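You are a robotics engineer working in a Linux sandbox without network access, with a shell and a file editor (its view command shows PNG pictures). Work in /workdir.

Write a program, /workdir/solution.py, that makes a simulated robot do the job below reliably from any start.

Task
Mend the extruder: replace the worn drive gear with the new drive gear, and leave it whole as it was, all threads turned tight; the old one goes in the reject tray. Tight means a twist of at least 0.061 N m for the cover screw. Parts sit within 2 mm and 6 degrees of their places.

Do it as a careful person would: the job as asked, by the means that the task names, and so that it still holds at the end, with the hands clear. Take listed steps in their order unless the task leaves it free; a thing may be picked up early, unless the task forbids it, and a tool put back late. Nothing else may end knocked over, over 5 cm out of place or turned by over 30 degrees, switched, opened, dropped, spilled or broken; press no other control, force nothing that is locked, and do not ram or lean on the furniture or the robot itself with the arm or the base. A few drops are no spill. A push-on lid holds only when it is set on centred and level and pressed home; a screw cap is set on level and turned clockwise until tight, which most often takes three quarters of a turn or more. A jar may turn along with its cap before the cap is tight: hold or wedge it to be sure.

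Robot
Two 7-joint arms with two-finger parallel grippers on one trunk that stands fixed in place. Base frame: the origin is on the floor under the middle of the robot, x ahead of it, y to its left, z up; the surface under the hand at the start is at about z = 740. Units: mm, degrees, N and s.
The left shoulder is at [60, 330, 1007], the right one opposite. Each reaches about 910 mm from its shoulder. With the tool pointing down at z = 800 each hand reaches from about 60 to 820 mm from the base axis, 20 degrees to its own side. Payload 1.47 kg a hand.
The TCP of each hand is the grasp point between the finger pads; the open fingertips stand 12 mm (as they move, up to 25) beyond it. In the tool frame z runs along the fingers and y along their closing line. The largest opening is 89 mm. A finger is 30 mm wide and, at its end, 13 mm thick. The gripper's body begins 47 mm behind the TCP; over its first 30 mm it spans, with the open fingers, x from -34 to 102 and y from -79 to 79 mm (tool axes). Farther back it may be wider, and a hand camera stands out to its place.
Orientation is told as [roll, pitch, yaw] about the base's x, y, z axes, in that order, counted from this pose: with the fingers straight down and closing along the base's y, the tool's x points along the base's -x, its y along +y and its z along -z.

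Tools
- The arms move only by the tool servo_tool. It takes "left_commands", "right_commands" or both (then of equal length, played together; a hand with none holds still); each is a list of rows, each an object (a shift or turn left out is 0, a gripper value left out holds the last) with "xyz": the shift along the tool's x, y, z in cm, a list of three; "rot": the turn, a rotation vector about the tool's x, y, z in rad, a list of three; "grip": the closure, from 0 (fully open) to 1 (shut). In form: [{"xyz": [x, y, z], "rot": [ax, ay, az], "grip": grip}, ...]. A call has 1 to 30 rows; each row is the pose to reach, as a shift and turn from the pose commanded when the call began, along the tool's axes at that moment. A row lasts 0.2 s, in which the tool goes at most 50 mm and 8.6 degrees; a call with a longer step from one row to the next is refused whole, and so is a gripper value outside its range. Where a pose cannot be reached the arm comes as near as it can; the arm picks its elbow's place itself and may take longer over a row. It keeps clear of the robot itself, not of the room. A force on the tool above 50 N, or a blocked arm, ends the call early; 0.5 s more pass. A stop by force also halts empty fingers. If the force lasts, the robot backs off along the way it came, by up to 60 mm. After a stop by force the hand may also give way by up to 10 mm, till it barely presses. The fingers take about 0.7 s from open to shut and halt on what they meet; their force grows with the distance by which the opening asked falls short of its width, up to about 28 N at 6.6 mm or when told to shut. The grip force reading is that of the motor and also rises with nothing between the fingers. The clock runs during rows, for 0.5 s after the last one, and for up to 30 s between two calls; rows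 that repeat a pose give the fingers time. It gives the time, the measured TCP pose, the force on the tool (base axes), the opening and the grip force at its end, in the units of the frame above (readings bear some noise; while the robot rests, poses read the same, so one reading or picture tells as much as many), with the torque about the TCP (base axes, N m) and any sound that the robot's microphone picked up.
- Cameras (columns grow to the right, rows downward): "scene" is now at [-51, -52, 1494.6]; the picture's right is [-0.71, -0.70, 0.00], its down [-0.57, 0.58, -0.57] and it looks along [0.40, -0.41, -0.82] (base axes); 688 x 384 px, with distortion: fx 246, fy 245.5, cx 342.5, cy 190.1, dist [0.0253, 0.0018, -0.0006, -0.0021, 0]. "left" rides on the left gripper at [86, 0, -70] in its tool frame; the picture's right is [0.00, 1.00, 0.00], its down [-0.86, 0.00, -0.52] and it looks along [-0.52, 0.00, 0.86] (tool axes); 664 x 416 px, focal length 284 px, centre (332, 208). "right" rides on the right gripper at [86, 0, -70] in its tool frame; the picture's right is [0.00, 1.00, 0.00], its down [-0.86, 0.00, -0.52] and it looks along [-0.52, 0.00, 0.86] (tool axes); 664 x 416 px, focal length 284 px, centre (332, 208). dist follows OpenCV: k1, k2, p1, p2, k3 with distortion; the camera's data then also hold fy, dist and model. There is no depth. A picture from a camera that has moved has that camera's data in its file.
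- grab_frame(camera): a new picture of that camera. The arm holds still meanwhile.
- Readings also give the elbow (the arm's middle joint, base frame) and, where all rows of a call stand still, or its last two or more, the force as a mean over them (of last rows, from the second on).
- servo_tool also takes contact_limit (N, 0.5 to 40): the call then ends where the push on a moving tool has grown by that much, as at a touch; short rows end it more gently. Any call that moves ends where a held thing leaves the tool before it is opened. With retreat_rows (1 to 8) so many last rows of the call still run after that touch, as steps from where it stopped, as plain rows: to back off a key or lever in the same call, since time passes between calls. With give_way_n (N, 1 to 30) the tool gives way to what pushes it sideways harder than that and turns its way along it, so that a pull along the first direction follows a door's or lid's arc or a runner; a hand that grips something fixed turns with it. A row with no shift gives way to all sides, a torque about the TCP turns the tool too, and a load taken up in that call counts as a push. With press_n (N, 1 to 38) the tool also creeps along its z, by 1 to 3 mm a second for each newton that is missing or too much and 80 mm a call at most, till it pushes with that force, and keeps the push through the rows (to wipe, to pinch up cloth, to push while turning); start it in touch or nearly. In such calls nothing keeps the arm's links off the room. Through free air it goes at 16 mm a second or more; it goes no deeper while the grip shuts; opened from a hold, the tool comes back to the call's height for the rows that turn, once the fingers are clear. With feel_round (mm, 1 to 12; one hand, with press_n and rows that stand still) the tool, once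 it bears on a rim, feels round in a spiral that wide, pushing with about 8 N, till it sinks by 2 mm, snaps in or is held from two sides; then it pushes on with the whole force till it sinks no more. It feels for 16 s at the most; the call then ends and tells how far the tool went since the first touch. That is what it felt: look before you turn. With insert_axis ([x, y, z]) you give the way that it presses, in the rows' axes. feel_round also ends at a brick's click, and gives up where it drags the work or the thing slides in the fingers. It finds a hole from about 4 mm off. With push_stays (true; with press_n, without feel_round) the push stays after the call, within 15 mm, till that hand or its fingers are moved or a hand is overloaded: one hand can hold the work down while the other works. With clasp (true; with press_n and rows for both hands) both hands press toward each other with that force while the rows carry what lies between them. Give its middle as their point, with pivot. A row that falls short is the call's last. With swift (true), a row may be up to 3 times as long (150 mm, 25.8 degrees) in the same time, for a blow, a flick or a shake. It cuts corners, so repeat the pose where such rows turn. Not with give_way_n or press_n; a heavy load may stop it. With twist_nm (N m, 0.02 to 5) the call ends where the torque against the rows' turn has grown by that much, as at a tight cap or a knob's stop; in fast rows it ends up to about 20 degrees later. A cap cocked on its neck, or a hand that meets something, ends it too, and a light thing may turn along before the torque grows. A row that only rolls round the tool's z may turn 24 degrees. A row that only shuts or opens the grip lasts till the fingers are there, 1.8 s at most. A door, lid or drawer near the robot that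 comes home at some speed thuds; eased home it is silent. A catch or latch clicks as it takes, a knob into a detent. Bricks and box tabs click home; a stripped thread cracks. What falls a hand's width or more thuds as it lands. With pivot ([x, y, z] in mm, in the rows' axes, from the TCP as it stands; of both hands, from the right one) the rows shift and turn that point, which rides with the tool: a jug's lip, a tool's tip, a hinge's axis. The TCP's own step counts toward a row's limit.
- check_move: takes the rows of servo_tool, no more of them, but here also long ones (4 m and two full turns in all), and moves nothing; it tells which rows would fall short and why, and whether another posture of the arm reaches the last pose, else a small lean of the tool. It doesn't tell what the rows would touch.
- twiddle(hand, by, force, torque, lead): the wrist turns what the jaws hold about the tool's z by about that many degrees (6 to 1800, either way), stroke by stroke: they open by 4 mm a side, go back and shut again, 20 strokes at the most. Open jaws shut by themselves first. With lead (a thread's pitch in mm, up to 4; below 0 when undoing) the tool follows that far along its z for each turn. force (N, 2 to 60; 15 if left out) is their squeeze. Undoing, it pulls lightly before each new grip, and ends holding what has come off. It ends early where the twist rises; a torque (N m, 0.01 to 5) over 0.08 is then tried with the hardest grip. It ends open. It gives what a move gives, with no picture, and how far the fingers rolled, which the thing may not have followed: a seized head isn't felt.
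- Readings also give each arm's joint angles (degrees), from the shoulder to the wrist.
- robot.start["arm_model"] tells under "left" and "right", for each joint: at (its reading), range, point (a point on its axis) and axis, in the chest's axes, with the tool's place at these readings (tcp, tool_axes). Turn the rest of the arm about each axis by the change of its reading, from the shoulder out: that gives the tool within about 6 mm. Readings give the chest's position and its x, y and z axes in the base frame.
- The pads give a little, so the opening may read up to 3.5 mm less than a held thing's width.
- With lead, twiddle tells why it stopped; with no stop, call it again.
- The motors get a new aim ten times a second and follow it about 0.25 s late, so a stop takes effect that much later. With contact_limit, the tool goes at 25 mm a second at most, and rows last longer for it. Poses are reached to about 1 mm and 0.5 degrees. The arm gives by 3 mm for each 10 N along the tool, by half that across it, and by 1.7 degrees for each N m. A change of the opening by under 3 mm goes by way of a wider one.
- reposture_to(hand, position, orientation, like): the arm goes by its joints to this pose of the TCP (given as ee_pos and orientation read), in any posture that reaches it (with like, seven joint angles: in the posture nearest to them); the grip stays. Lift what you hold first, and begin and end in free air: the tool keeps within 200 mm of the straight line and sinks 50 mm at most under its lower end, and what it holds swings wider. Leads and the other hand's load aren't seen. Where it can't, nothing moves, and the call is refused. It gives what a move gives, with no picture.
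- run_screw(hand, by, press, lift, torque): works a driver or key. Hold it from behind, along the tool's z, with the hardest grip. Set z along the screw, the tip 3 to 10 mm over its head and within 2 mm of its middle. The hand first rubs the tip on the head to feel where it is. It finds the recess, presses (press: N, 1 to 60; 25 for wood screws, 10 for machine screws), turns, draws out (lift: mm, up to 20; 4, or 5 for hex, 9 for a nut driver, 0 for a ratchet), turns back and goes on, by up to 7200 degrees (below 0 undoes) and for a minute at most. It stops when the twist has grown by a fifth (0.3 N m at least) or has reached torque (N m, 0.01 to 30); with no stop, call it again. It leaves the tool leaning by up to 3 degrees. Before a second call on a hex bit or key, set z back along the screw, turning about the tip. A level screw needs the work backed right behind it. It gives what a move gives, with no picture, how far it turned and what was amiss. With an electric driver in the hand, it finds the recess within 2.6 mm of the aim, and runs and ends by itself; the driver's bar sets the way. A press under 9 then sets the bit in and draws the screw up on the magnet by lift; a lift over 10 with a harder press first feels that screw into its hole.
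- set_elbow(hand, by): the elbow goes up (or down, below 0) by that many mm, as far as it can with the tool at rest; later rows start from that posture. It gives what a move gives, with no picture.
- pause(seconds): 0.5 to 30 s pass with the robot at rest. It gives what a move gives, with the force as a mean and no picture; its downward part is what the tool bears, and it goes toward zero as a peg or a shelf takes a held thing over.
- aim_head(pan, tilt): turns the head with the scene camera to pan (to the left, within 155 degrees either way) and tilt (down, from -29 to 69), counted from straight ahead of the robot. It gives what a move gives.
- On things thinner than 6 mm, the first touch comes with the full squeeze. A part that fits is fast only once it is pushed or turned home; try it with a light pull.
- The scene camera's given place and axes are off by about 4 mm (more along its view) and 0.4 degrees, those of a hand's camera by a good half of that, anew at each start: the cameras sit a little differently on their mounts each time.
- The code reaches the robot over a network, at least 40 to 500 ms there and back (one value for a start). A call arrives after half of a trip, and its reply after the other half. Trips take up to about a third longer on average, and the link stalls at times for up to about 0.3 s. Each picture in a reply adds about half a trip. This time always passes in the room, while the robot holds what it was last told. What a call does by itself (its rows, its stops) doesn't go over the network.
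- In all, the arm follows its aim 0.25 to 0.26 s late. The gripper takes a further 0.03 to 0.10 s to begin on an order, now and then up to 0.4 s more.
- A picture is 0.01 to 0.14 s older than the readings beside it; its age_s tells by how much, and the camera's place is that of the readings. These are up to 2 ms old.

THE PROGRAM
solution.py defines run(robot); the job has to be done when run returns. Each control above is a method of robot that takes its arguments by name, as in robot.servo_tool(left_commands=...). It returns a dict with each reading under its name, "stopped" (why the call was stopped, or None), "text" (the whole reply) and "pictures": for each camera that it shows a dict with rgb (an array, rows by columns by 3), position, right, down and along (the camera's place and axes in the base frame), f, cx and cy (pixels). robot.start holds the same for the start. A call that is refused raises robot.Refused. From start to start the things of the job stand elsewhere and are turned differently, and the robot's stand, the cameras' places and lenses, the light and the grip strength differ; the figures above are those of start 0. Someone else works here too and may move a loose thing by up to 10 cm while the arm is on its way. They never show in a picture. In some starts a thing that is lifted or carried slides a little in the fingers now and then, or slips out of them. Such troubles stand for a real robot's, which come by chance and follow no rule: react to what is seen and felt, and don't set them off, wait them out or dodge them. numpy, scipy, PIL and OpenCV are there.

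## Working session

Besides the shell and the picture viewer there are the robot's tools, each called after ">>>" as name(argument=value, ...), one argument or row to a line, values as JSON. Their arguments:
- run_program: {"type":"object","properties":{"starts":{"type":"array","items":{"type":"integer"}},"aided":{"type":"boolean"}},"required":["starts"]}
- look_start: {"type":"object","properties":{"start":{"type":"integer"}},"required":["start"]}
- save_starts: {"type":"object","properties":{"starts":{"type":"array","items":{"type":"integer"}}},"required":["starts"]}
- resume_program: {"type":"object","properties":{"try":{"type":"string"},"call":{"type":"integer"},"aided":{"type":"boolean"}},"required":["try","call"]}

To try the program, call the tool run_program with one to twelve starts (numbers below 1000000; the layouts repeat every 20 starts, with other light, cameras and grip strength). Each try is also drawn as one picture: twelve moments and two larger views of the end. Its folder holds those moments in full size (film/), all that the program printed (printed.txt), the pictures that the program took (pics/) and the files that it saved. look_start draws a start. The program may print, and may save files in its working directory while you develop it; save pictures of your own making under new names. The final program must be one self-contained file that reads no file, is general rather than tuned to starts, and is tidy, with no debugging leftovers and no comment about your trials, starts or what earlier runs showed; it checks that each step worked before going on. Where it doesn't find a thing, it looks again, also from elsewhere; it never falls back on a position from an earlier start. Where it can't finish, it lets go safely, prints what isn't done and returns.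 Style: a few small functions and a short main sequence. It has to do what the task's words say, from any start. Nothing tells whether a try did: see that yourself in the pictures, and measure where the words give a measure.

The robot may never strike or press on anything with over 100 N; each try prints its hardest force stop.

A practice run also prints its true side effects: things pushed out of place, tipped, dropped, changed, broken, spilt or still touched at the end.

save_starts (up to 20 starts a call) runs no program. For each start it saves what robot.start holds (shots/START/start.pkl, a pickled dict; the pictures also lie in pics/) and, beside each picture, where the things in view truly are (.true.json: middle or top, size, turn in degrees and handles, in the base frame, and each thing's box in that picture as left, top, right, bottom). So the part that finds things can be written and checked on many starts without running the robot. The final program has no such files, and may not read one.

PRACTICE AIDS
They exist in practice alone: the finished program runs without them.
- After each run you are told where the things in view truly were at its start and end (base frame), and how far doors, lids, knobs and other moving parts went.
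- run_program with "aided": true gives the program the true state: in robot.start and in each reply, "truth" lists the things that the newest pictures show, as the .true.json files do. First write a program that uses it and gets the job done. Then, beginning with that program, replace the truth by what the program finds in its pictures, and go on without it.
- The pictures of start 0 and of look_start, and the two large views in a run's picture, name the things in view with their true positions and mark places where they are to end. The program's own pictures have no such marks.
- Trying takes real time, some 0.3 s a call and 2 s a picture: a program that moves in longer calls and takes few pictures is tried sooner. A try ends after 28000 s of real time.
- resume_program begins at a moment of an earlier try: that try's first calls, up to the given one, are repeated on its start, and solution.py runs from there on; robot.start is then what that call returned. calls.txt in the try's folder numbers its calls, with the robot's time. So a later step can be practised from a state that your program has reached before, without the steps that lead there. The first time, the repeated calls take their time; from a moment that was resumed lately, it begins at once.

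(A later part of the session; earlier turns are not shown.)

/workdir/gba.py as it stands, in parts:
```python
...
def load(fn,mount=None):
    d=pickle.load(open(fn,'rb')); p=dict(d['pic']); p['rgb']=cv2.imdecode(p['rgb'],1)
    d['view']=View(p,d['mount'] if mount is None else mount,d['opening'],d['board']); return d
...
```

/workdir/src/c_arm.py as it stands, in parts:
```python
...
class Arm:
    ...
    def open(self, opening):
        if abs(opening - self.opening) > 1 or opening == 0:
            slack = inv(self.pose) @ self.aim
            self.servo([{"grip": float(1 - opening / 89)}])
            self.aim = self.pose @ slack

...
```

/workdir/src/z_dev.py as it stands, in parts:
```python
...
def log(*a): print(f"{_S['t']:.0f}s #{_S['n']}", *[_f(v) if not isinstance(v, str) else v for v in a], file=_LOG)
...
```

View /tmp/a.png

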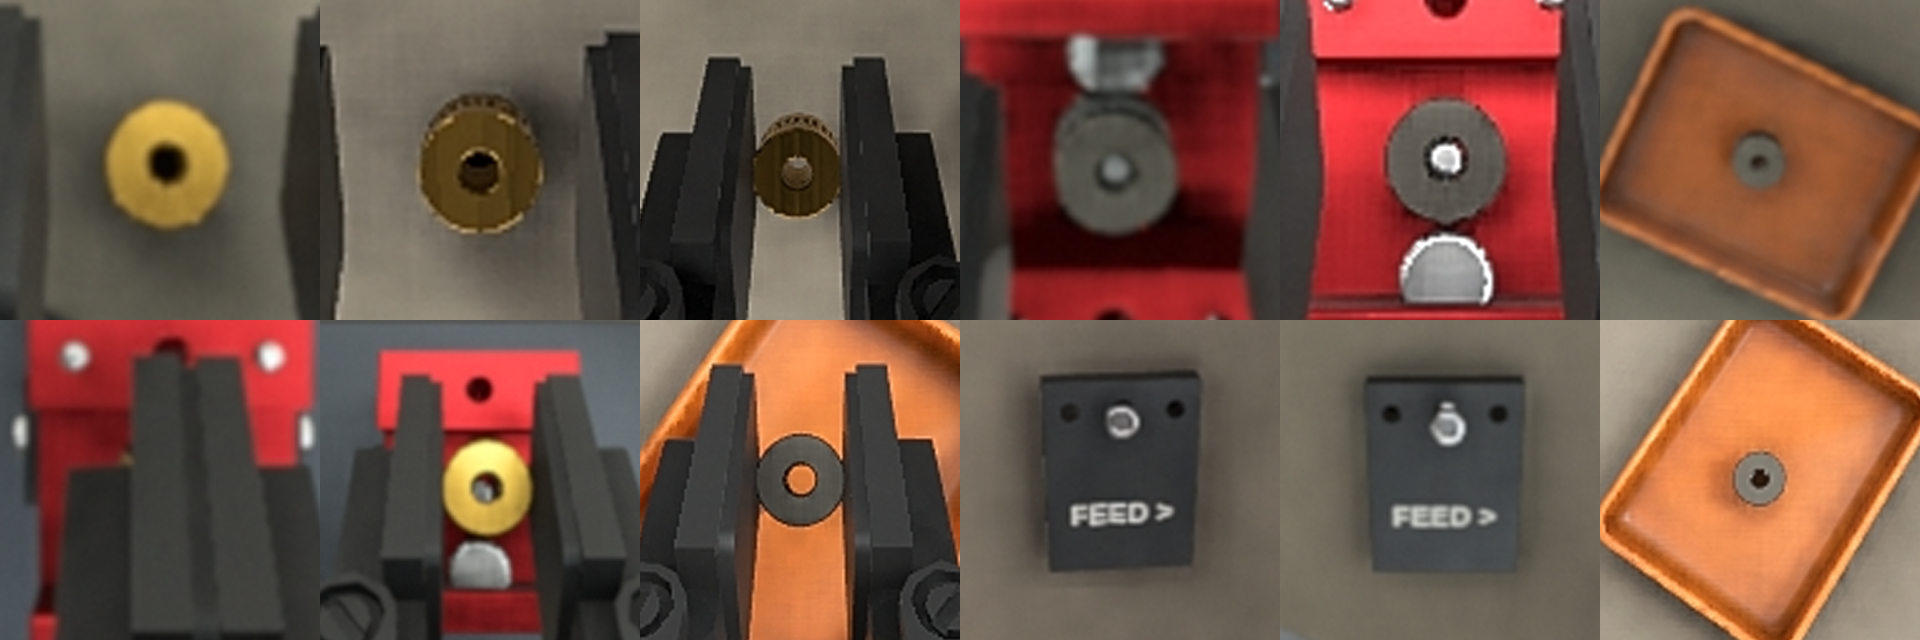

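```bash
cd /workdir && for s in 0 1 2 3 4 5 7 8; do sed -n '/===== lift_cover/,/===== scrap/p' runs/025_start$s/log.txt | grep "feel ->\|track cover" | cut -c1-150; done; grep -h twiddle runs/025_start*/log.txt | cut -c1-170 | grep -v "heard None el [-0-9]* $"; grep -h -A1 "come off" runs/025_start*/log.txt | grep servo | cut -c1-120
```

```text
242s #52 feel -> 0.00 [ 326.4 -143.2  844.4   53.8   -0.1] [ 326.5 -142.8  844.7   54.    -0. ] (1.3)
255s #60 feel -> 6.42 [386.9 -10.1 766.5  53.4   0. ] [388.2  -9.6 772.9  53.4   0. ] (3.2)
261s #65 track cover -> 1.00 [384.2 -14.7 747.  -36.3   0.   -0. ] T[386.0, -14.0, 752.0]-36.0/0 (1.4)
299s #68 feel -> 0.00 [455.1 124.  844.2 -14.3  -0.3] [454.  124.9 844.2 -14.4  -0.2] (1.3)
319s #80 feel -> 6.21 [524.8 259.5 766.3 -14.2   0. ] [524.5 259.8 772.5 -14.2  -0.1] (4.0)
324s #85 track cover -> 1.85 [ 520.7  261.1  746.8 -104.5    0.    -0. ] T[521.0, 261.0, 752.0]-104.0/0 (1.4)
260s #52 feel -> 0.00 [444.3  28.6 844.   26.6  -0.5] [444.7  28.1 843.4  26.6  -0.4] (2.4)
276s #60 feel -> 5.77 [301.4 -28.3 766.   25.8   0. ] [301.2 -28.3 771.8  25.8   0.1] (3.7)
282s #65 track cover -> 0.69 [296.4 -31.4 746.5 -64.2   0.   -0. ] T[297.0, -30.0, 752.0]-64.0/0 (1.7)
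310s #70 feel -> 0.00 [474.3 -56.3 844.3 -16.6  -0.1] [474.2 -55.3 843.5 -16.9   0. ] (1.5)
326s #78 feel -> 9.31 [371.1  59.8 766.3 -16.4   0. ] [371.4  59.4 775.6 -16.5  -0. ] (3.2)
332s #83 track cover -> 1.07 [ 365.9   60.9  746.8 -105.7    0.    -0. ] T[367.0, 61.0, 755.0]-107.0/7 (1.4)
298s #67 feel -> 0.00 [465.8 113.5 844.3 -43.7  -0.2] [465.7 114.5 844.1 -43.4  -0.1] (1.4)
312s #75 feel -> 6.11 [404.8 251.  765.6 -42.6   0. ] [404.8 251.5 771.7 -42.5   0.1] (2.3)
318s #80 track cover -> 0.65 [ 401.   255.   746.1 -132.6    0.    -0. ] T[403.0, 254.0, 752.0]-132.0/0 (1.2)
258s #52 feel -> 0.00 [421.4 -63.2 843.8  12.4  -0.4] [421.6 -62.8 843.   12.6  -0.4] (1.8)
274s #62 feel -> 6.08 [523.2  36.2 765.9  12.8   0. ] [523.6  35.9 771.9  12.6   0. ] (2.9)
279s #67 track cover -> 0.79 [517.   34.3 746.4 -77.7   0.   -0. ] T[519.0, 35.0, 752.0]-78.0/0 (1.3)
249s #50 feel -> 0.00 [334.1  80.9 843.6  -3.8  -0.2] [333.2  80.5 843.3  -3.8  -0. ] (1.7)
264s #60 feel -> 6.53 [490.  -47.2 765.6  -3.4   0. ] [490.4 -47.7 772.1  -3.5  -0. ] (3.2)
270s #65 track cover -> 1.86 [485.7 -47.5 746.1 -93.5   0.   -0. ] T[485.0, -47.0, 752.0]-94.0/0 (1.2)
263s #49 feel -> 0.00 [607.8  91.4 843.7 -21.1  -0.2] [607.4  91.7 843.6 -21.   -0. ] (1.5)
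278s #57 feel -> 6.28 [452.6 120.8 765.7 -21.3   0. ] [453.  120.7 772.  -21.    0.1] (3.2)
283s #62 track cover -> 1.18 [ 448.1  122.8  746.2 -111.2    0.    -0. ] T[449.0, 123.0, 752.0]-111.0/0 (1.4)
219s #37    > twiddle {'by': -1800} right [335.2, -132.1, 865.6] F [0.8, 0.3, -0.3] w 7.20 rolled -360.0 heard None el -450 it has come off its thread and is still held
237s #37    > twiddle {'by': -1800} right [469.0, 119.6, 865.2] F [-0.1, 0.3, 0.6] w 7.20 rolled -360.0 heard None el -243 it has come off its thread and is still held
230s #35    > twiddle {'by': -1800} right [456.6, 34.6, 865.0] F [-0.5, 0.0, 0.2] w 7.30 rolled -360.0 heard None el -294 it has come off its thread and is still held
284s #55    > twiddle {'by': -1800} left [488.7, -60.8, 865.8] F [-0.2, 0.8, 0.1] w 7.50 rolled -360.0 heard None el 175 it has come off its thread and is still held
237s #36    > twiddle {'by': -1800} right [477.0, 104.6, 866.6] F [-0.4, -0.3, -0.1] w 7.20 rolled -540.0 heard None el -256 it has come off its thread and is still held
235s #37    > twiddle {'by': -1800} right [436.4, -59.8, 865.2] F [0.2, -0.3, -0.7] w 7.20 rolled -540.0 heard None el -296 it has come off its thread and is still held
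227s #36    > twiddle {'by': -1800} right [347.4, 80.1, 865.3] F [-0.4, -0.2, -0.9] w 6.90 rolled -360.0 heard None el -280 it has come off its thread and is still held
238s #35    > twiddle {'by': -1800} left [620.3, 87.3, 865.8] F [0.5, -0.5, -0.2] w 7.20 rolled -360.0 heard None el 210 it has come off its thread and is still held
221s #38    > servo_tool {'contact_limit': 2} right [335.6, -131.6, 860.1] F [1.1, 1.2, -0.1] w 7.20 rolled None heard N
239s #38    > servo_tool {'contact_limit': 2} right [468.1, 119.5, 860.1] F [0.9, -0.6, 0.4] w 7.20 rolled None heard No
232s #36    > servo_tool {'contact_limit': 2} right [456.8, 35.4, 862.3] F [0.2, 0.2, 1.1] w 7.30 rolled None heard None
286s #56    > servo_tool {'contact_limit': 2} left [488.2, -60.6, 861.1] F [-0.6, -0.3, 0.7] w 7.50 rolled None heard No
240s #37    > servo_tool {'contact_limit': 2} right [477.3, 103.5, 860.5] F [1.2, 0.1, -0.9] w 7.20 rolled None heard No
237s #38    > servo_tool {'contact_limit': 2} right [436.2, -59.7, 860.1] F [0.5, 1.5, -0.1] w 7.20 rolled None heard No
229s #37    > servo_tool {'contact_limit': 2} right [347.6, 79.9, 860.3] F [0.0, -0.2, 0.6] w 6.90 rolled None heard Non
240s #36    > servo_tool {'contact_limit': 2} left [620.5, 86.7, 860.1] F [0.8, 0.0, -0.3] w 7.20 rolled None heard None
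```

```bash
cd /workdir && cat offplan.py; python - <<'E'
import pickle,numpy as np
np.set_printoptions(suppress=True,linewidth=200,precision=0)
for s in range(20):
    d=pickle.load(open(f'shots/{s}/start.pkl','rb'))
    print(s,'L',np.array(d['left_ee_pos']),np.array(d['left_joint angles']),'el',np.array(d['left_elbow']),'R',np.array(d['right_ee_pos']),d['right_orientation'][2])
print(np.array(d['arm_model']['left']['range']))
E
```

```text
import pickle,glob,json,sys,time
exec(''.join(open(f'src/{n}.py').read() for n in('a_base','b_vision','c_arm','d_bench','e_job')))
np.set_printoptions(suppress=True,linewidth=220,precision=1)
class R: pass
def truth(s):
    T={}
    for f in glob.glob(f'shots/{s}/pics/*.true.json'):
        for t in json.load(open(f))['things']: T[t['name']]=t
    return T
def tf(t,z=748): return frame(t['centre'][0],t['centre'][1],z,t['yaw'])
OUT=[]
def glide(self,goal,step,**k):
    L=list(self.rehearse(self.joints,[goal])); self.joints=L[-1][0]; e=min(l[1] for l in L)
    if e<0: OUT.append(f'!!{e:.1f}')
    self.pose=self.aim=goal
Arm.glide=glide
def swing(self,pose,joints):
    if self.pose[2,3]<HOVER-30: self.move(self.hover(self.aim))
    self.joints=joints; self.pose=self.aim=self.hover(pose); self.move(pose)
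Arm.swing=swing
def op(self,o): self.opening=o if o else {27:16,56:42}.get(self.opening,0)
Arm.open=op
def feel(self,goal,force=3,step=2):
    up=3.5 if force==2.5 else 1 if step==1.5 else 0
    self.move(raised(goal,up)); return up
Arm.feel=feel; Arm.press=lambda *a,**k:None
Arm.twiddle=lambda self,by,**k:'come off rose to the torque'
class V:
    def blank(*a): pass
    colours=0
    def sample(s,a,p): return np.ones(len(p))
Bench.look=lambda self:V(); Bench.track=lambda self,*a:0
look_past=lambda b,l,g:(V(),g)
likeness=lambda *a:1
def fit(v,m,g,*a): return g[0],np.eye(4),1
_ease=Bench.ease; last=[0]
_easiest=Bench.easiest
def easiest(self,ch,resting=True):
    t=time.time(); r=_easiest(self,ch,resting); arm,plan,route,j=r; o=self.other(arm)
    e=self.ease(arm,j,route,o.bones(next(o.postures(o.rest)) if resting else o.joints),-9)
    P=route[0]
    if resting: OUT.append(f"{arm.side[0]}{np.degrees(np.arctan2(P[2,0],-P[2,2])):.0f}{'' if e>.9 else f'({e:.1f})'}"+(f'[{time.time()-t:.0f}s]' if time.time()-t>5 else ''))
    elif P is not arm.rest and P[2,3]<1000: OUT.append(f"c{np.degrees(np.arctan2(P[2,0],-P[2,2])):.0f}@{wrap(bearing(P[:,1])+90-arm.azimuth(self.places['extruder'])):.0f}")
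    return r
Bench.easiest=easiest
def trial(s,seed=None):
    r=R(); r.start=pickle.load(open(f'shots/{s}/start.pkl','rb')); T=truth(s); b=Bench(r); OUT.clear()
    Arm.picture=lambda self:None
    for k,_ in enumerate(b.lookouts()):
        if k==1: break
    b.board=tf(T['extruder kit board'])@frame(yaw=90); b.views=[V()]
    b.places={'extruder':tf(T['extruder']),'tray':tf(T['reject tray']),'new gear':tf(T['new drive gear']),'driver':tf(T['hex screwdriver'])}
    if seed is not None:
        rng=np.random.default_rng(seed); n=rng.choice(['extruder','tray','new gear']); r0={'extruder':78,'tray':57,'new gear':15,'driver':20}
        for _ in range(100):
            P=frame(*rng.uniform(-70,70,2))@b.places[n]@frame(yaw=rng.uniform(-20,20))
            if np.all(np.abs(carry(inv(b.board),P[:3,3])[:2])<BOARD_HALF-r0[n]*.7) and all(apart(P,Q)>(r0[n]+r0[m])*.85 for m,Q in b.places.items() if m!=n): b.places[n]=P; break
        OUT.append(n+str(b.places[n][:2,3].round()))
    try:
        for st in STEPS[1:]: st(b); OUT.append('|')
    except Snag as e: OUT.append('SNAG '+st.__name__+' '+str(e))
    return f'{s} '+' '.join(OUT)
if __name__=='__main__':
    from multiprocessing import Pool
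    jobs=[(int(a),None) for a in sys.argv[1:]] if sys.argv[1]!='r' else [(k%20,k) for k in range(int(sys.argv[2]),int(sys.argv[3]))]
    with Pool(2) as p:
        for o in p.starmap(trial,jobs,1): print(o)
0 L [ 514.    2. 1027.] [  17.   17.   22.   86.   -7.   78. -140.] el [ 182.  270. 1272.] R [ 453. -454. 1009.] 0.0
1 L [ 384.  258. 1104.] [  69.  -39.  -38.  119.  -22.   93. -143.] el [  36.  482. 1261.] R [ 378. -102. 1077.] 0.0
2 L [ 350.  175. 1107.] [  52.  -30.  -17.  120.   -9.   88. -142.] el [  13.  422. 1286.] R [ 439. -146. 1040.] 0.0
3 L [ 461.   44. 1030.] [  29.    3.    6.  104.   -0.   74. -144.] el [ 116.  293. 1296.] R [ 542. -353. 1020.] 0.1
4 L [ 402.  230. 1062.] [  44.  -26.  -22.  124.  -10.   80. -154.] el [  11.  402. 1288.] R [ 449. -111. 1019.] 0.0
5 L [ 381.   90. 1080.] [  40.  -15.   -3.  114.   -1.   81. -142.] el [  42.  348. 1304.] R [ 371. -276. 1072.] 0.0
6 L [ 491.  307. 1004.] [  42.  -11.  -36.  120.   -7.   69. -171.] el [  71.  362. 1303.] R [ 442. -138. 1009.] 0.0
7 L [ 441.  474. 1097.] [-69. -19.  40. 110.  12.  85. 148.] el [  72.  263. 1299.] R [ 463.    7. 1034.] 0.0
8 L [ 384.  258. 1111.] [  45.  -31.  -23.  119.  -12.   90. -155.] el [  -3.  421. 1285.] R [ 456.  -80. 1011.] 0.0
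9 L [ 476.  336. 1028.] [  72.  -29.  -60.  118.  -26.   78. -159.] el [  66.  454. 1278.] R [ 432. -166. 1002.] 0.0
10 L [ 403.  227. 1100.] [  54.  -27.  -28.  117.  -12.   87. -151.] el [  28.  420. 1291.] R [ 389.  -44. 1085.] 0.0
11 L [ 358.  160. 1102.] [  65.  -29.  -25.  119.  -12.   88. -137.] el [  33.  436. 1286.] R [ 589. -287. 1005.] 0.0
12 L [ 367.  282. 1082.] [  66.  -45.  -37.  126.  -25.   93. -143.] el [  18.  507. 1243.] R [ 384.  -78. 1098.] 0.0
13 L [ 412.  420. 1046.] [-39. -24.  20. 126.   8.  77. 158.] el [  12.  266. 1293.] R [ 559.  -33. 1020.] 0.0
14 L [ 433.  163. 1038.] [  40.  -14.  -14.  120.   -4.   74. -153.] el [  51.  354. 1304.] R [ 386. -255. 1103.] 0.1
15 L [ 399.  235. 1035.] [  36.  -26.  -17.  130.   -8.   76. -157.] el [   2.  394. 1292.] R [ 428. -175. 1052.] 0.0
16 L [ 375.  114. 1098.] [  60.  -20.  -21.  114.   -7.   85. -139.] el [  50.  385. 1299.] R [ 406. -221. 1081.] 0.0
17 L [ 369.  279. 1077.] [  38.  -35.  -20.  128.  -12.   85. -158.] el [ -31.  423. 1278.] R [ 488.  -50. 1028.] 0.0
18 L [ 404.  226. 1071.] [  36.  -24.  -16.  122.   -6.   81. -157.] el [   5.  386. 1296.] R [ 375. -114. 1067.] 0.0
19 L [ 414.  394. 1021.] [-58. -31.  39. 130.  20.  76. 152.] el [  27.  213. 1280.] R [ 462.  -21. 1005.] 0.0
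[[-175.  175.]
 [-116.  118.]
 [-175.  175.]
 [  -3.  181.]
 [-175.  175.]
 [ -95.  178.]
 [-175.  175.]]
```

>>> run_program(
  starts=[6,9,10,11,12,13,14,15,16,17,18,19],
  aided=true,
)

```text
start 6: the program ran to its end; ended at 587 s after 184 calls; force stops 0; side effects: none; picture: runs/026_start6/film.png
truly, at the start (base frame, mm): extruder middle [461.0, 42.0, 787.0], turned -94.0 degrees; extruder cover middle [462.0, 42.0, 825.0], turned -94.0 degrees; new drive gear middle [339.0, 104.0, 755.0], turned -58.0 degrees; cover screw middle [482.0, 40.0, 824.0], turned -94.0 degrees; reject top [469.0, -83.0, 752.0], turned 1.0 degrees; hex screwdriver middle [373.0, -257.0, 809.0], turned -92.0 degrees; reject tray middle [469.0, -83.0, 759.0], turned 1.0 degrees; extruder kit board middle [438.0, -69.0, 770.0], turned -92.0 degrees; extruder leaflet middle [785.0, -86.0, 873.0], turned -77.0 degrees
truly, at the end (base frame, mm): extruder middle [464.0, 42.0, 787.0], turned -97.0 degrees; extruder cover middle [466.0, 42.0, 825.0], turned -97.0 degrees; new drive gear middle [464.0, 41.0, 813.0], turned -55.0 degrees; cover screw middle [485.0, 39.0, 824.0], turned -13.0 degrees; worn drive gear middle [466.0, -82.0, 759.0], turned -97.0 degrees; reject top [469.0, -83.0, 752.0], turned 1.0 degrees; reject tray middle [469.0, -83.0, 759.0], turned 1.0 degrees; extruder kit board middle [438.0, -69.0, 770.0], turned -92.0 degrees; hex screwdriver middle [373.0, -257.0, 809.0], turned -92.0 degrees; extruder leaflet middle [785.0, -86.0, 873.0], turned -77.0 degrees

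start 9: the program ran to its end; ended at 709 s after 206 calls; force stops 0; side effects: none; picture: runs/026_start9/film.png
truly, at the start (base frame, mm): extruder middle [536.0, 47.0, 786.0], turned -72.0 degrees; extruder cover middle [537.0, 48.0, 824.0], turned -72.0 degrees; new drive gear middle [464.0, 336.0, 755.0], turned -10.0 degrees; cover screw middle [556.0, 54.0, 823.0], turned -72.0 degrees; reject top [640.0, -109.0, 752.0], turned -90.0 degrees; hex screwdriver middle [500.0, -99.0, 809.0], turned -90.0 degrees; reject tray middle [640.0, -109.0, 759.0], turned -90.0 degrees; extruder kit board middle [560.0, 91.0, 770.0], turned -90.0 degrees
truly, at the end (base frame, mm): extruder middle [537.0, 48.0, 786.0], turned -71.0 degrees; extruder cover middle [538.0, 49.0, 824.0], turned -72.0 degrees; cover screw middle [557.0, 55.0, 823.0], turned -73.0 degrees; worn drive gear middle [639.0, -109.0, 759.0], turned -112.0 degrees; reject top [640.0, -109.0, 752.0], turned -90.0 degrees; extruder kit board middle [560.0, 91.0, 770.0], turned -90.0 degrees; hex screwdriver middle [500.0, -99.0, 809.0], turned -90.0 degrees; reject tray middle [640.0, -109.0, 759.0], turned -90.0 degrees; extruder leaflet middle [874.0, 77.0, 873.0], turned -96.0 degrees

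start 10: the program ran to its end; ended at 634 s after 202 calls; force stops 0; side effects: none; picture: runs/026_start10/film.png
truly, at the start (base frame, mm): extruder middle [490.0, 153.0, 786.0], turned -94.0 degrees; extruder cover middle [491.0, 153.0, 824.0], turned -94.0 degrees; new drive gear middle [503.0, 63.0, 755.0], turned 83.0 degrees; cover screw middle [511.0, 151.0, 823.0], turned -94.0 degrees; reject top [540.0, -89.0, 752.0], turned -90.0 degrees; hex screwdriver middle [400.0, -80.0, 809.0], turned -90.0 degrees; reject tray middle [540.0, -89.0, 759.0], turned -90.0 degrees; extruder kit board middle [458.0, 111.0, 770.0], turned -90.0 degrees
truly, at the end (base frame, mm): extruder middle [491.0, 153.0, 786.0], turned -94.0 degrees; extruder cover middle [493.0, 153.0, 824.0], turned -94.0 degrees; cover screw middle [512.0, 152.0, 823.0], turned 44.0 degrees; worn drive gear middle [540.0, -90.0, 759.0], turned -13.0 degrees; reject top [540.0, -89.0, 752.0], turned -90.0 degrees; extruder kit board middle [458.0, 111.0, 770.0], turned -90.0 degrees; hex screwdriver middle [400.0, -80.0, 809.0], turned -90.0 degrees; reject tray middle [540.0, -89.0, 759.0], turned -90.0 degrees; extruder leaflet middle [765.0, 23.0, 873.0], turned -84.0 degrees

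start 11: the program ran to its end; ended at 619 s after 201 calls; force stops 0; side effects: none; picture: runs/026_start11/film.png
truly, at the start (base frame, mm): extruder middle [503.0, 29.0, 786.0], turned -39.0 degrees; extruder cover middle [504.0, 31.0, 824.0], turned -39.0 degrees; new drive gear middle [400.0, 52.0, 755.0], turned 56.0 degrees; cover screw middle [516.0, 46.0, 823.0], turned -39.0 degrees; reject top [533.0, -180.0, 752.0], turned -91.0 degrees; reject tray middle [533.0, -180.0, 759.0], turned -91.0 degrees; hex screwdriver middle [393.0, -168.0, 809.0], turned -91.0 degrees; extruder kit board middle [456.0, 21.0, 770.0], turned -91.0 degrees; extruder leaflet middle [769.0, 69.0, 873.0], turned -95.0 degrees
truly, at the end (base frame, mm): extruder middle [503.0, 30.0, 786.0], turned -39.0 degrees; extruder cover middle [505.0, 31.0, 824.0], turned -39.0 degrees; cover screw middle [517.0, 46.0, 823.0], turned -148.0 degrees; worn drive gear middle [533.0, -182.0, 759.0], turned -81.0 degrees; reject top [533.0, -181.0, 752.0], turned -91.0 degrees; extruder kit board middle [456.0, 21.0, 770.0], turned -91.0 degrees; hex screwdriver middle [393.0, -168.0, 809.0], turned -91.0 degrees; extruder leaflet middle [769.0, 69.0, 873.0], turned -95.0 degrees; reject tray middle [533.0, -181.0, 759.0], turned -91.0 degrees

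start 12: the program ran to its end; ended at 677 s after 195 calls; force stops 0; side effects: none; picture: runs/026_start12/film.png
truly, at the start (base frame, mm): extruder middle [468.0, 54.0, 786.0], turned -97.0 degrees; extruder cover middle [469.0, 53.0, 824.0], turned -97.0 degrees; new drive gear middle [522.0, 368.0, 755.0], turned 154.0 degrees; cover screw middle [489.0, 51.0, 823.0], turned -97.0 degrees; reject top [586.0, -72.0, 752.0], turned -91.0 degrees; hex screwdriver middle [446.0, -59.0, 809.0], turned -91.0 degrees; extruder kit board middle [510.0, 130.0, 770.0], turned -91.0 degrees; reject tray middle [586.0, -72.0, 759.0], turned -91.0 degrees
truly, at the end (base frame, mm): extruder middle [469.0, 53.0, 786.0], turned -97.0 degrees; extruder cover middle [470.0, 53.0, 824.0], turned -97.0 degrees; cover screw middle [490.0, 51.0, 823.0], turned 28.0 degrees; worn drive gear middle [589.0, -72.0, 759.0], turned -98.0 degrees; reject top [586.0, -72.0, 752.0], turned -91.0 degrees; hex screwdriver middle [445.0, -59.0, 809.0], turned -91.0 degrees; extruder kit board middle [510.0, 130.0, 770.0], turned -91.0 degrees; reject tray middle [586.0, -72.0, 759.0], turned -91.0 degrees; extruder leaflet middle [826.0, 109.0, 873.0], turned -82.0 degrees

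start 13: the program ran to its end; ended at 304 s after 82 calls; force stops 0; side effects: none; picture: runs/026_start13/film.png
truly, at the start (base frame, mm): extruder middle [519.0, 207.0, 786.0], turned -101.0 degrees; extruder cover middle [521.0, 207.0, 824.0], turned -101.0 degrees; new drive gear middle [382.0, 348.0, 755.0], turned -143.0 degrees; cover screw middle [540.0, 203.0, 823.0], turned -101.0 degrees; reject top [569.0, -68.0, 752.0], turned -92.0 degrees; hex screwdriver middle [429.0, -54.0, 809.0], turned -92.0 degrees; reject tray middle [569.0, -68.0, 759.0], turned -92.0 degrees; extruder leaflet middle [799.0, -23.0, 873.0], turned -93.0 degrees; extruder kit board middle [494.0, 134.0, 770.0], turned -92.0 degrees
truly, at the end (base frame, mm): extruder middle [520.0, 207.0, 786.0], turned -101.0 degrees; extruder cover middle [431.0, 64.0, 752.0], turned -101.0 degrees; new drive gear middle [382.0, 348.0, 755.0], turned -143.0 degrees; cover screw middle [450.0, 60.0, 758.0], turned 49.0 degrees; worn drive gear middle [520.0, 207.0, 813.0], turned -100.0 degrees; reject top [569.0, -68.0, 752.0], turned -92.0 degrees; extruder kit board middle [494.0, 134.0, 770.0], turned -92.0 degrees; hex screwdriver middle [429.0, -54.0, 809.0], turned -92.0 degrees; reject tray middle [569.0, -68.0, 759.0], turned -92.0 degrees; extruder leaflet middle [799.0, -23.0, 873.0], turned -93.0 degrees
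Not done: scrap_worn_gear: the left arm was stopped: stopped in row 7 (left hand): the held thing left the tool; the

start 14: the program ran to its end; ended at 452 s after 167 calls; force stops 0; side effects: none; picture: runs/026_start14/film.png
truly, at the start (base frame, mm): extruder middle [428.0, -61.0, 786.0], turned -78.0 degrees; extruder cover middle [430.0, -61.0, 824.0], turned -78.0 degrees; new drive gear middle [326.0, 115.0, 755.0], turned 67.0 degrees; cover screw middle [449.0, -57.0, 823.0], turned -78.0 degrees; reject top [269.0, -127.0, 752.0], turned 24.0 degrees; hex screwdriver middle [329.0, -299.0, 809.0], turned -89.0 degrees; extruder kit board middle [385.0, -108.0, 770.0], turned -89.0 degrees; reject tray middle [269.0, -127.0, 759.0], turned 24.0 degrees; extruder leaflet middle [733.0, -169.0, 873.0], turned -84.0 degrees
truly, at the end (base frame, mm): extruder middle [429.0, -62.0, 786.0], turned -78.0 degrees; extruder cover middle [437.0, 88.0, 755.0], turned -77.0 degrees; new drive gear middle [429.0, -62.0, 812.0], turned 5.0 degrees; cover screw middle [457.0, 92.0, 758.0], turned -37.0 degrees; worn drive gear middle [269.0, -127.0, 759.0], turned -113.0 degrees; reject top [269.0, -127.0, 752.0], turned 24.0 degrees; hex screwdriver middle [329.0, -299.0, 809.0], turned -89.0 degrees; extruder kit board middle [385.0, -108.0, 770.0], turned -89.0 degrees; reject tray middle [269.0, -127.0, 759.0], turned 24.0 degrees; extruder leaflet middle [733.0, -169.0, 873.0], turned -84.0 degrees
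Not done: refit_cover: the left arm was stopped: it fell short

start 15: the program ran to its end; ended at 613 s after 191 calls; force stops 0; side effects: none; picture: runs/026_start15/film.png
truly, at the start (base frame, mm): extruder middle [467.0, 70.0, 786.0], turned -65.0 degrees; extruder cover middle [468.0, 70.0, 824.0], turned -65.0 degrees; new drive gear middle [462.0, -67.0, 755.0], turned 133.0 degrees; cover screw middle [486.0, 79.0, 823.0], turned -65.0 degrees; reject top [380.0, -77.0, 752.0], turned -125.0 degrees; hex screwdriver middle [382.0, -212.0, 809.0], turned -89.0 degrees; reject tray middle [380.0, -77.0, 759.0], turned -125.0 degrees; extruder kit board middle [438.0, -21.0, 770.0], turned -89.0 degrees; extruder leaflet middle [777.0, -48.0, 873.0], turned -98.0 degrees
truly, at the end (base frame, mm): extruder middle [468.0, 70.0, 786.0], turned -65.0 degrees; extruder cover middle [470.0, 71.0, 824.0], turned -65.0 degrees; new drive gear middle [468.0, 70.0, 812.0], turned 173.0 degrees; cover screw middle [487.0, 79.0, 823.0], turned -64.0 degrees; worn drive gear middle [379.0, -78.0, 759.0], turned -107.0 degrees; reject top [380.0, -77.0, 752.0], turned -125.0 degrees; extruder kit board middle [438.0, -21.0, 770.0], turned -89.0 degrees; reject tray middle [380.0, -77.0, 759.0], turned -125.0 degrees; hex screwdriver middle [382.0, -212.0, 809.0], turned -89.0 degrees; extruder leaflet middle [777.0, -48.0, 873.0], turned -98.0 degrees

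start 16: the program ran to its end; ended at 0 s after 1 calls; force stops 0; side effects: none; picture: runs/026_start16/film.png
truly, at the start (base frame, mm): extruder middle [548.0, -15.0, 786.0], turned -139.0 degrees; extruder cover middle [549.0, -16.0, 824.0], turned -139.0 degrees; new drive gear middle [409.0, 66.0, 755.0], turned -66.0 degrees; cover screw middle [562.0, -31.0, 823.0], turned -139.0 degrees; reject top [442.0, -199.0, 752.0], turned -83.0 degrees; hex screwdriver middle [430.0, -291.0, 809.0], turned -92.0 degrees; reject tray middle [442.0, -199.0, 759.0], turned -83.0 degrees; extruder kit board middle [497.0, -103.0, 770.0], turned -92.0 degrees
truly, at the end (base frame, mm): extruder middle [548.0, -15.0, 786.0], turned -139.0 degrees; extruder cover middle [549.0, -16.0, 824.0], turned -139.0 degrees; new drive gear middle [409.0, 66.0, 755.0], turned -66.0 degrees; cover screw middle [562.0, -31.0, 823.0], turned -139.0 degrees; reject top [442.0, -199.0, 752.0], turned -83.0 degrees; hex screwdriver middle [430.0, -291.0, 809.0], turned -92.0 degrees; reject tray middle [442.0, -199.0, 759.0], turned -83.0 degrees; extruder kit board middle [497.0, -103.0, 770.0], turned -92.0 degrees
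Not done: survey: no arm has a clear way there

start 17: the program ran to its end; ended at 647 s after 205 calls; force stops 0; side effects: none; picture: runs/026_start17/film.png
truly, at the start (base frame, mm): extruder middle [466.0, 107.0, 786.0], turned -76.0 degrees; extruder cover middle [467.0, 107.0, 824.0], turned -76.0 degrees; new drive gear middle [446.0, 259.0, 755.0], turned -109.0 degrees; cover screw middle [486.0, 112.0, 823.0], turned -76.0 degrees; reject top [401.0, -42.0, 752.0], turned 78.0 degrees; hex screwdriver middle [372.0, -158.0, 809.0], turned -91.0 degrees; reject tray middle [401.0, -42.0, 759.0], turned 78.0 degrees; extruder kit board middle [434.0, 31.0, 770.0], turned -91.0 degrees; extruder leaflet middle [757.0, -165.0, 873.0], turned -84.0 degrees
truly, at the end (base frame, mm): extruder middle [467.0, 107.0, 786.0], turned -76.0 degrees; extruder cover middle [469.0, 107.0, 824.0], turned -76.0 degrees; cover screw middle [487.0, 112.0, 823.0], turned -64.0 degrees; worn drive gear middle [402.0, -42.0, 759.0], turned -81.0 degrees; reject top [401.0, -42.0, 752.0], turned 78.0 degrees; extruder kit board middle [434.0, 31.0, 770.0], turned -91.0 degrees; reject tray middle [401.0, -42.0, 759.0], turned 78.0 degrees; hex screwdriver middle [372.0, -158.0, 809.0], turned -91.0 degrees; extruder leaflet middle [757.0, -165.0, 873.0], turned -84.0 degrees

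start 18: the program ran to its end; ended at 493 s after 203 calls; force stops 0; side effects: none; picture: runs/026_start18/film.png
truly, at the start (base frame, mm): extruder middle [435.0, 62.0, 786.0], turned -84.0 degrees; extruder cover middle [437.0, 62.0, 824.0], turned -84.0 degrees; new drive gear middle [414.0, 166.0, 755.0], turned -91.0 degrees; cover screw middle [456.0, 64.0, 823.0], turned -84.0 degrees; reject top [539.0, -144.0, 752.0], turned -87.0 degrees; hex screwdriver middle [398.0, -141.0, 809.0], turned -87.0 degrees; reject tray middle [539.0, -144.0, 759.0], turned -87.0 degrees; extruder kit board middle [448.0, 52.0, 770.0], turned -87.0 degrees; extruder leaflet middle [758.0, 138.0, 873.0], turned -94.0 degrees
truly, at the end (base frame, mm): extruder middle [436.0, 62.0, 786.0], turned -84.0 degrees; extruder cover middle [496.0, 220.0, 755.0], turned -84.0 degrees; new drive gear middle [436.0, 62.0, 812.0], turned -90.0 degrees; cover screw middle [516.0, 222.0, 758.0], turned -34.0 degrees; worn drive gear middle [538.0, -144.0, 759.0], turned -85.0 degrees; reject top [539.0, -144.0, 752.0], turned -87.0 degrees; extruder kit board middle [448.0, 52.0, 770.0], turned -87.0 degrees; extruder leaflet middle [758.0, 138.0, 873.0], turned -94.0 degrees; hex screwdriver middle [398.0, -141.0, 809.0], turned -87.0 degrees; reject tray middle [539.0, -144.0, 759.0], turned -87.0 degrees
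Not done: refit_cover: the cover does not keep still

start 19: the program ran to its end; ended at 22 s after 12 calls; force stops 0; side effects: none; picture: runs/026_start19/film.png
truly, at the start (base frame, mm): extruder middle [508.0, 144.0, 786.0], turned -129.0 degrees; extruder cover middle [509.0, 143.0, 824.0], turned -129.0 degrees; new drive gear middle [344.0, 225.0, 755.0], turned -176.0 degrees; cover screw middle [524.0, 130.0, 823.0], turned -129.0 degrees; reject top [346.0, 93.0, 752.0], turned 141.0 degrees; hex screwdriver middle [378.0, -124.0, 809.0], turned -92.0 degrees; extruder kit board middle [446.0, 64.0, 770.0], turned -92.0 degrees; reject tray middle [346.0, 93.0, 759.0], turned 141.0 degrees; extruder leaflet middle [769.0, 125.0, 873.0], turned -101.0 degrees
truly, at the end (base frame, mm): extruder middle [508.0, 144.0, 786.0], turned -129.0 degrees; extruder cover middle [509.0, 143.0, 824.0], turned -129.0 degrees; new drive gear middle [344.0, 225.0, 755.0], turned -176.0 degrees; cover screw middle [524.0, 130.0, 823.0], turned -129.0 degrees; reject top [346.0, 93.0, 752.0], turned 141.0 degrees; hex screwdriver middle [378.0, -124.0, 809.0], turned -92.0 degrees; reject tray middle [346.0, 93.0, 759.0], turned 141.0 degrees; extruder kit board middle [446.0, 64.0, 770.0], turned -92.0 degrees; extruder leaflet middle [769.0, 125.0, 873.0], turned -101.0 degrees
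Not done: undo_screw: the right arm was stopped: it fell short
```

```bash
cd /workdir && cat > L <<'E'
#!/bin/sh
# L run from-pattern [n]
sed -n "/$2/,\$p" runs/$1/log.txt | sed 's/rolled None //; s/heard None //; s/stopped in row//; s/; the commanded.*//; s/servo_tool //; s/   */ /g; s/ ([0-9.]*)$//; s/\.0,/,/g; s/\.0\]/]/g; s/ -*0\. -*0\. \]/]/; s/contact_limit/cl/' | head -${3:-400} | cut -c1-${W:-200}
E
chmod +x L; ./L 026_start6 "== refit"; echo; ./L 026_start13 "== scrap"; echo; ./L 026_start14 "== refit"; echo; ./L 026_start18 "== refit" 14; echo; ./L 026_start19 "== undo"
```

```text
381s #136 ===== refit_cover
386s #139 swing -> None right [350.7 -85.7 909.5 -5.5 0. ] [ 40. -19. -0. 117. -0. 82. 45.] [ 42. -13. -2. 140. -0. 53. 46.]
386s #140 track cover -> 0.29 [344.9 -85.2 749.5 -95.6] T[346, -85, 752]-95.0/0
391s #144 track cover -> 0.39 [344.8 -84.8 749.5 -95.5] T[346, -85, 752]-95.0/0
395s #146 feel -> 0.00 [350.9 -85.7 775. -5.6 0. ] [349.8 -85.5 774.9 -5.9 -0.1]
398s #149 look_past cover -> ( [ 0. 6.2 26.7 90. -0.3])
403s #152 look_past cover -> ( [ 0. 6.5 26.7 90.1 -0.1])
403s #152 track extruder -> 1.52 [463.5 42.4 749.5 -96.3] T[463, 41, 787]-96.0/1
407s #156 look_past cover -> ( [-0.3 6.4 27. 90.1 0. ])
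407s #156 track extruder -> 0.97 [462.7 42.4 749.5 -96.5] T[463, 41, 787]-96.0/1
412s #159 line_up cover -> [469.1 41.9 848.5 -6.4 0. ]
414s #160 > {'cl': 3} right [469.9, 42.6, 853.2] F [0.6, -0.2, -0.2] w 42.10 el -223 9 (right hand): touch
414s #160 feel -> 5.64 [469.1 41.9 847.5 -6.4 0. ] [469.3 43. 853.2 -6.2 -0.1]
416s #161 > {'press_n': 6} right [470.6, 43.3, 852.9] F [-1.3, -0.4, 5.4] w 42.10 el -223 
423s #162 > {'press_n': 10, 'feel_round': 3} right [469, 40.7, 847.8] F [0.2, -0.4, 0.3] w 42.10 el -223 6 (right hand): it sank and bears again, or is held from two sides
423s #162 seat_load -> -0.76
426s #165 ===== tighten_screw
434s #168 swing -> None right [483.6 40. 909.5 83.5 0. ] [ -6. 7. 51. 92. -5. 83. -39.] [ 4. 27. 43. 99. -20. 62. -29.]
434s #169 track extruder -> 0.35 [462.7 42.1 749.5 -96.5] T[463, 42, 787]-96.0/1
439s #173 track extruder -> 0.32 [462.7 41.9 749.5 -96.7] T[463, 42, 787]-96.0/1
444s #175 > {'cl': 2.5} right [484.6, 39.8, 855.3] F [0.2, -0.2, 0.3] w 17.90 el -279 11 (right hand): touch
444s #175 feel -> 2.92 [483.5 39.7 852.3 83.5 0. ] [484.1 40.2 855.2 83.5 0.1]
505s #177 > twiddle {'by': 1800} right [484.3, 38.5, 858.6] F [0.6, 0.2, 0.4] w 14.10 rolled 1100.0 el -214 
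579s #178 > twiddle {'by': 1800} right [485, 38.8, 856.8] F [0.2, -0.3, -0.2] w 13.50 rolled 1032.0 el -223 the twist at the wrist rose to the torque asked for
584s #181 > {'cl': 2.5} right [484.4, 39, 859.3] F [0.2, -0.1, -0.4] w 0.00 el -225 11 (right hand): touch
584s #181 feel -> 2.50 [484.3 39.1 856.7 -47.8 -0.2] [483.9 39.4 859.2 -47.8 -0.2]
587s #184 track extruder -> 1.51 [464. 41.8 749.5 -96.7] T[464, 42, 787]-97.0/1
587s #184 END real 1062.79

274s #66 ===== scrap_worn_gear
289s #69 swing -> None left [522.4 206.3 907.8 168.7 30. ] [ -32. 10. 51. 89. -3. 115. -171.] [ -17. 38. 43. 83. -18. 98. -163.]
289s #70 track extruder -> 0.78 [ 519. 206.8 747.8 -101.] T[520, 207, 786]-101.0/0
293s #74 track extruder -> 0.96 [ 519.3 207. 747.8 -100.5] T[520, 207, 786]-101.0/0
298s #77 feel -> 0.00 [522. 206.2 838.6 169. 30. ] [521.6 206.2 838.3 168.9 29.9]
301s #79 > {} left [522.6, 205.8, 860.2] F [-0.9, -0.2, 0.6] w 0.20 heard pop el 361 7 (left hand): the held thing left the tool
301s #79 SNAG the left arm was stopped: 7 (left hand): the held thing left the tool
304s #82 END real 554.63

449s #165 ===== refit_cover
451s #166 SNAG the left arm was stopped: it fell short
451s #167 END real 747.65

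438s #163 ===== refit_cover
444s #166 swing -> None left [500.8 221. 907.7 6.4 0. ] [ 14. -5. -0. 103. -0. 82. 20.] [ 18. 1. -4. 126. 0. 53. 20.]
444s #167 track cover -> 0.30 [494.6 220.4 747.6 -83.5] T[496, 220, 755]-84.0/5
449s #171 track cover -> 5.10 [489.6 220. 747.6 -83.9] T[496, 220, 755]-84.0/5
458s #176 swing -> None left [495.6 220.6 907.7 6.1 0. ] [ 14. -6. -0. 104. -0. 82. 20.] [ 13. -0. 1. 127. -0. 53. 20.]
458s #177 track cover -> 5.34 [494.9 220.3 747.6 -83.7] T[496, 220, 755]-84.0/5
463s #181 track cover -> 5.16 [489.8 220.3 747.6 -84.] T[496, 220, 755]-84.0/5
472s #186 swing -> None left [495.8 220.9 907.7 6. 0. ] [ 14. -6. -0. 104. -0. 82. 20.] [ 12. 0. 2. 127. -0. 52. 20.]
472s #187 track cover -> 3.45 [493.1 220. 747.6 -83.5] T[496, 220, 755]-84.0/5
477s #191 track cover -> 3.45 [489.8 220.2 747.6 -84.] T[496, 220, 755]-84.0/5
486s #196 swing -> None left [495.8 220.9 907.7 6. 0. ] [ 14. -6. -0. 104. -0. 82. 20.] [ 11. 0. 3. 127. -0. 53. 20.]
486s #197 track cover -> 3.28 [493. 220.1 747.6 -83.6] T[496, 220, 755]-84.0/5
491s #201 track cover -> 3.53 [489.7 220.1 747.6 -84.4] T[496, 220, 755]-84.0/5
491s #201 SNAG the cover does not keep still

11s #6 ===== undo_screw
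15s #7 swing -> None left [ 330. 320. 1085. -10. 0.] [ 2. -40. -0. 132. 0. 88. -8.] [ 1. -41. 1. 132. 0. 88. -8.]
19s #9 swing -> None right [508.3 147.8 908. 46.8 0. ] [47. 4. 0. 92. -0. 83. -0.] [41. 40. 8. 70. -6. 71. 3.]
19s #10 track extruder -> 4.17 [ 509.1 145.5 748. -128.9] T[508, 144, 786]-129.0/0
22s #11 SNAG the right arm was stopped: it fell short
22s #12 END real 31.60
```

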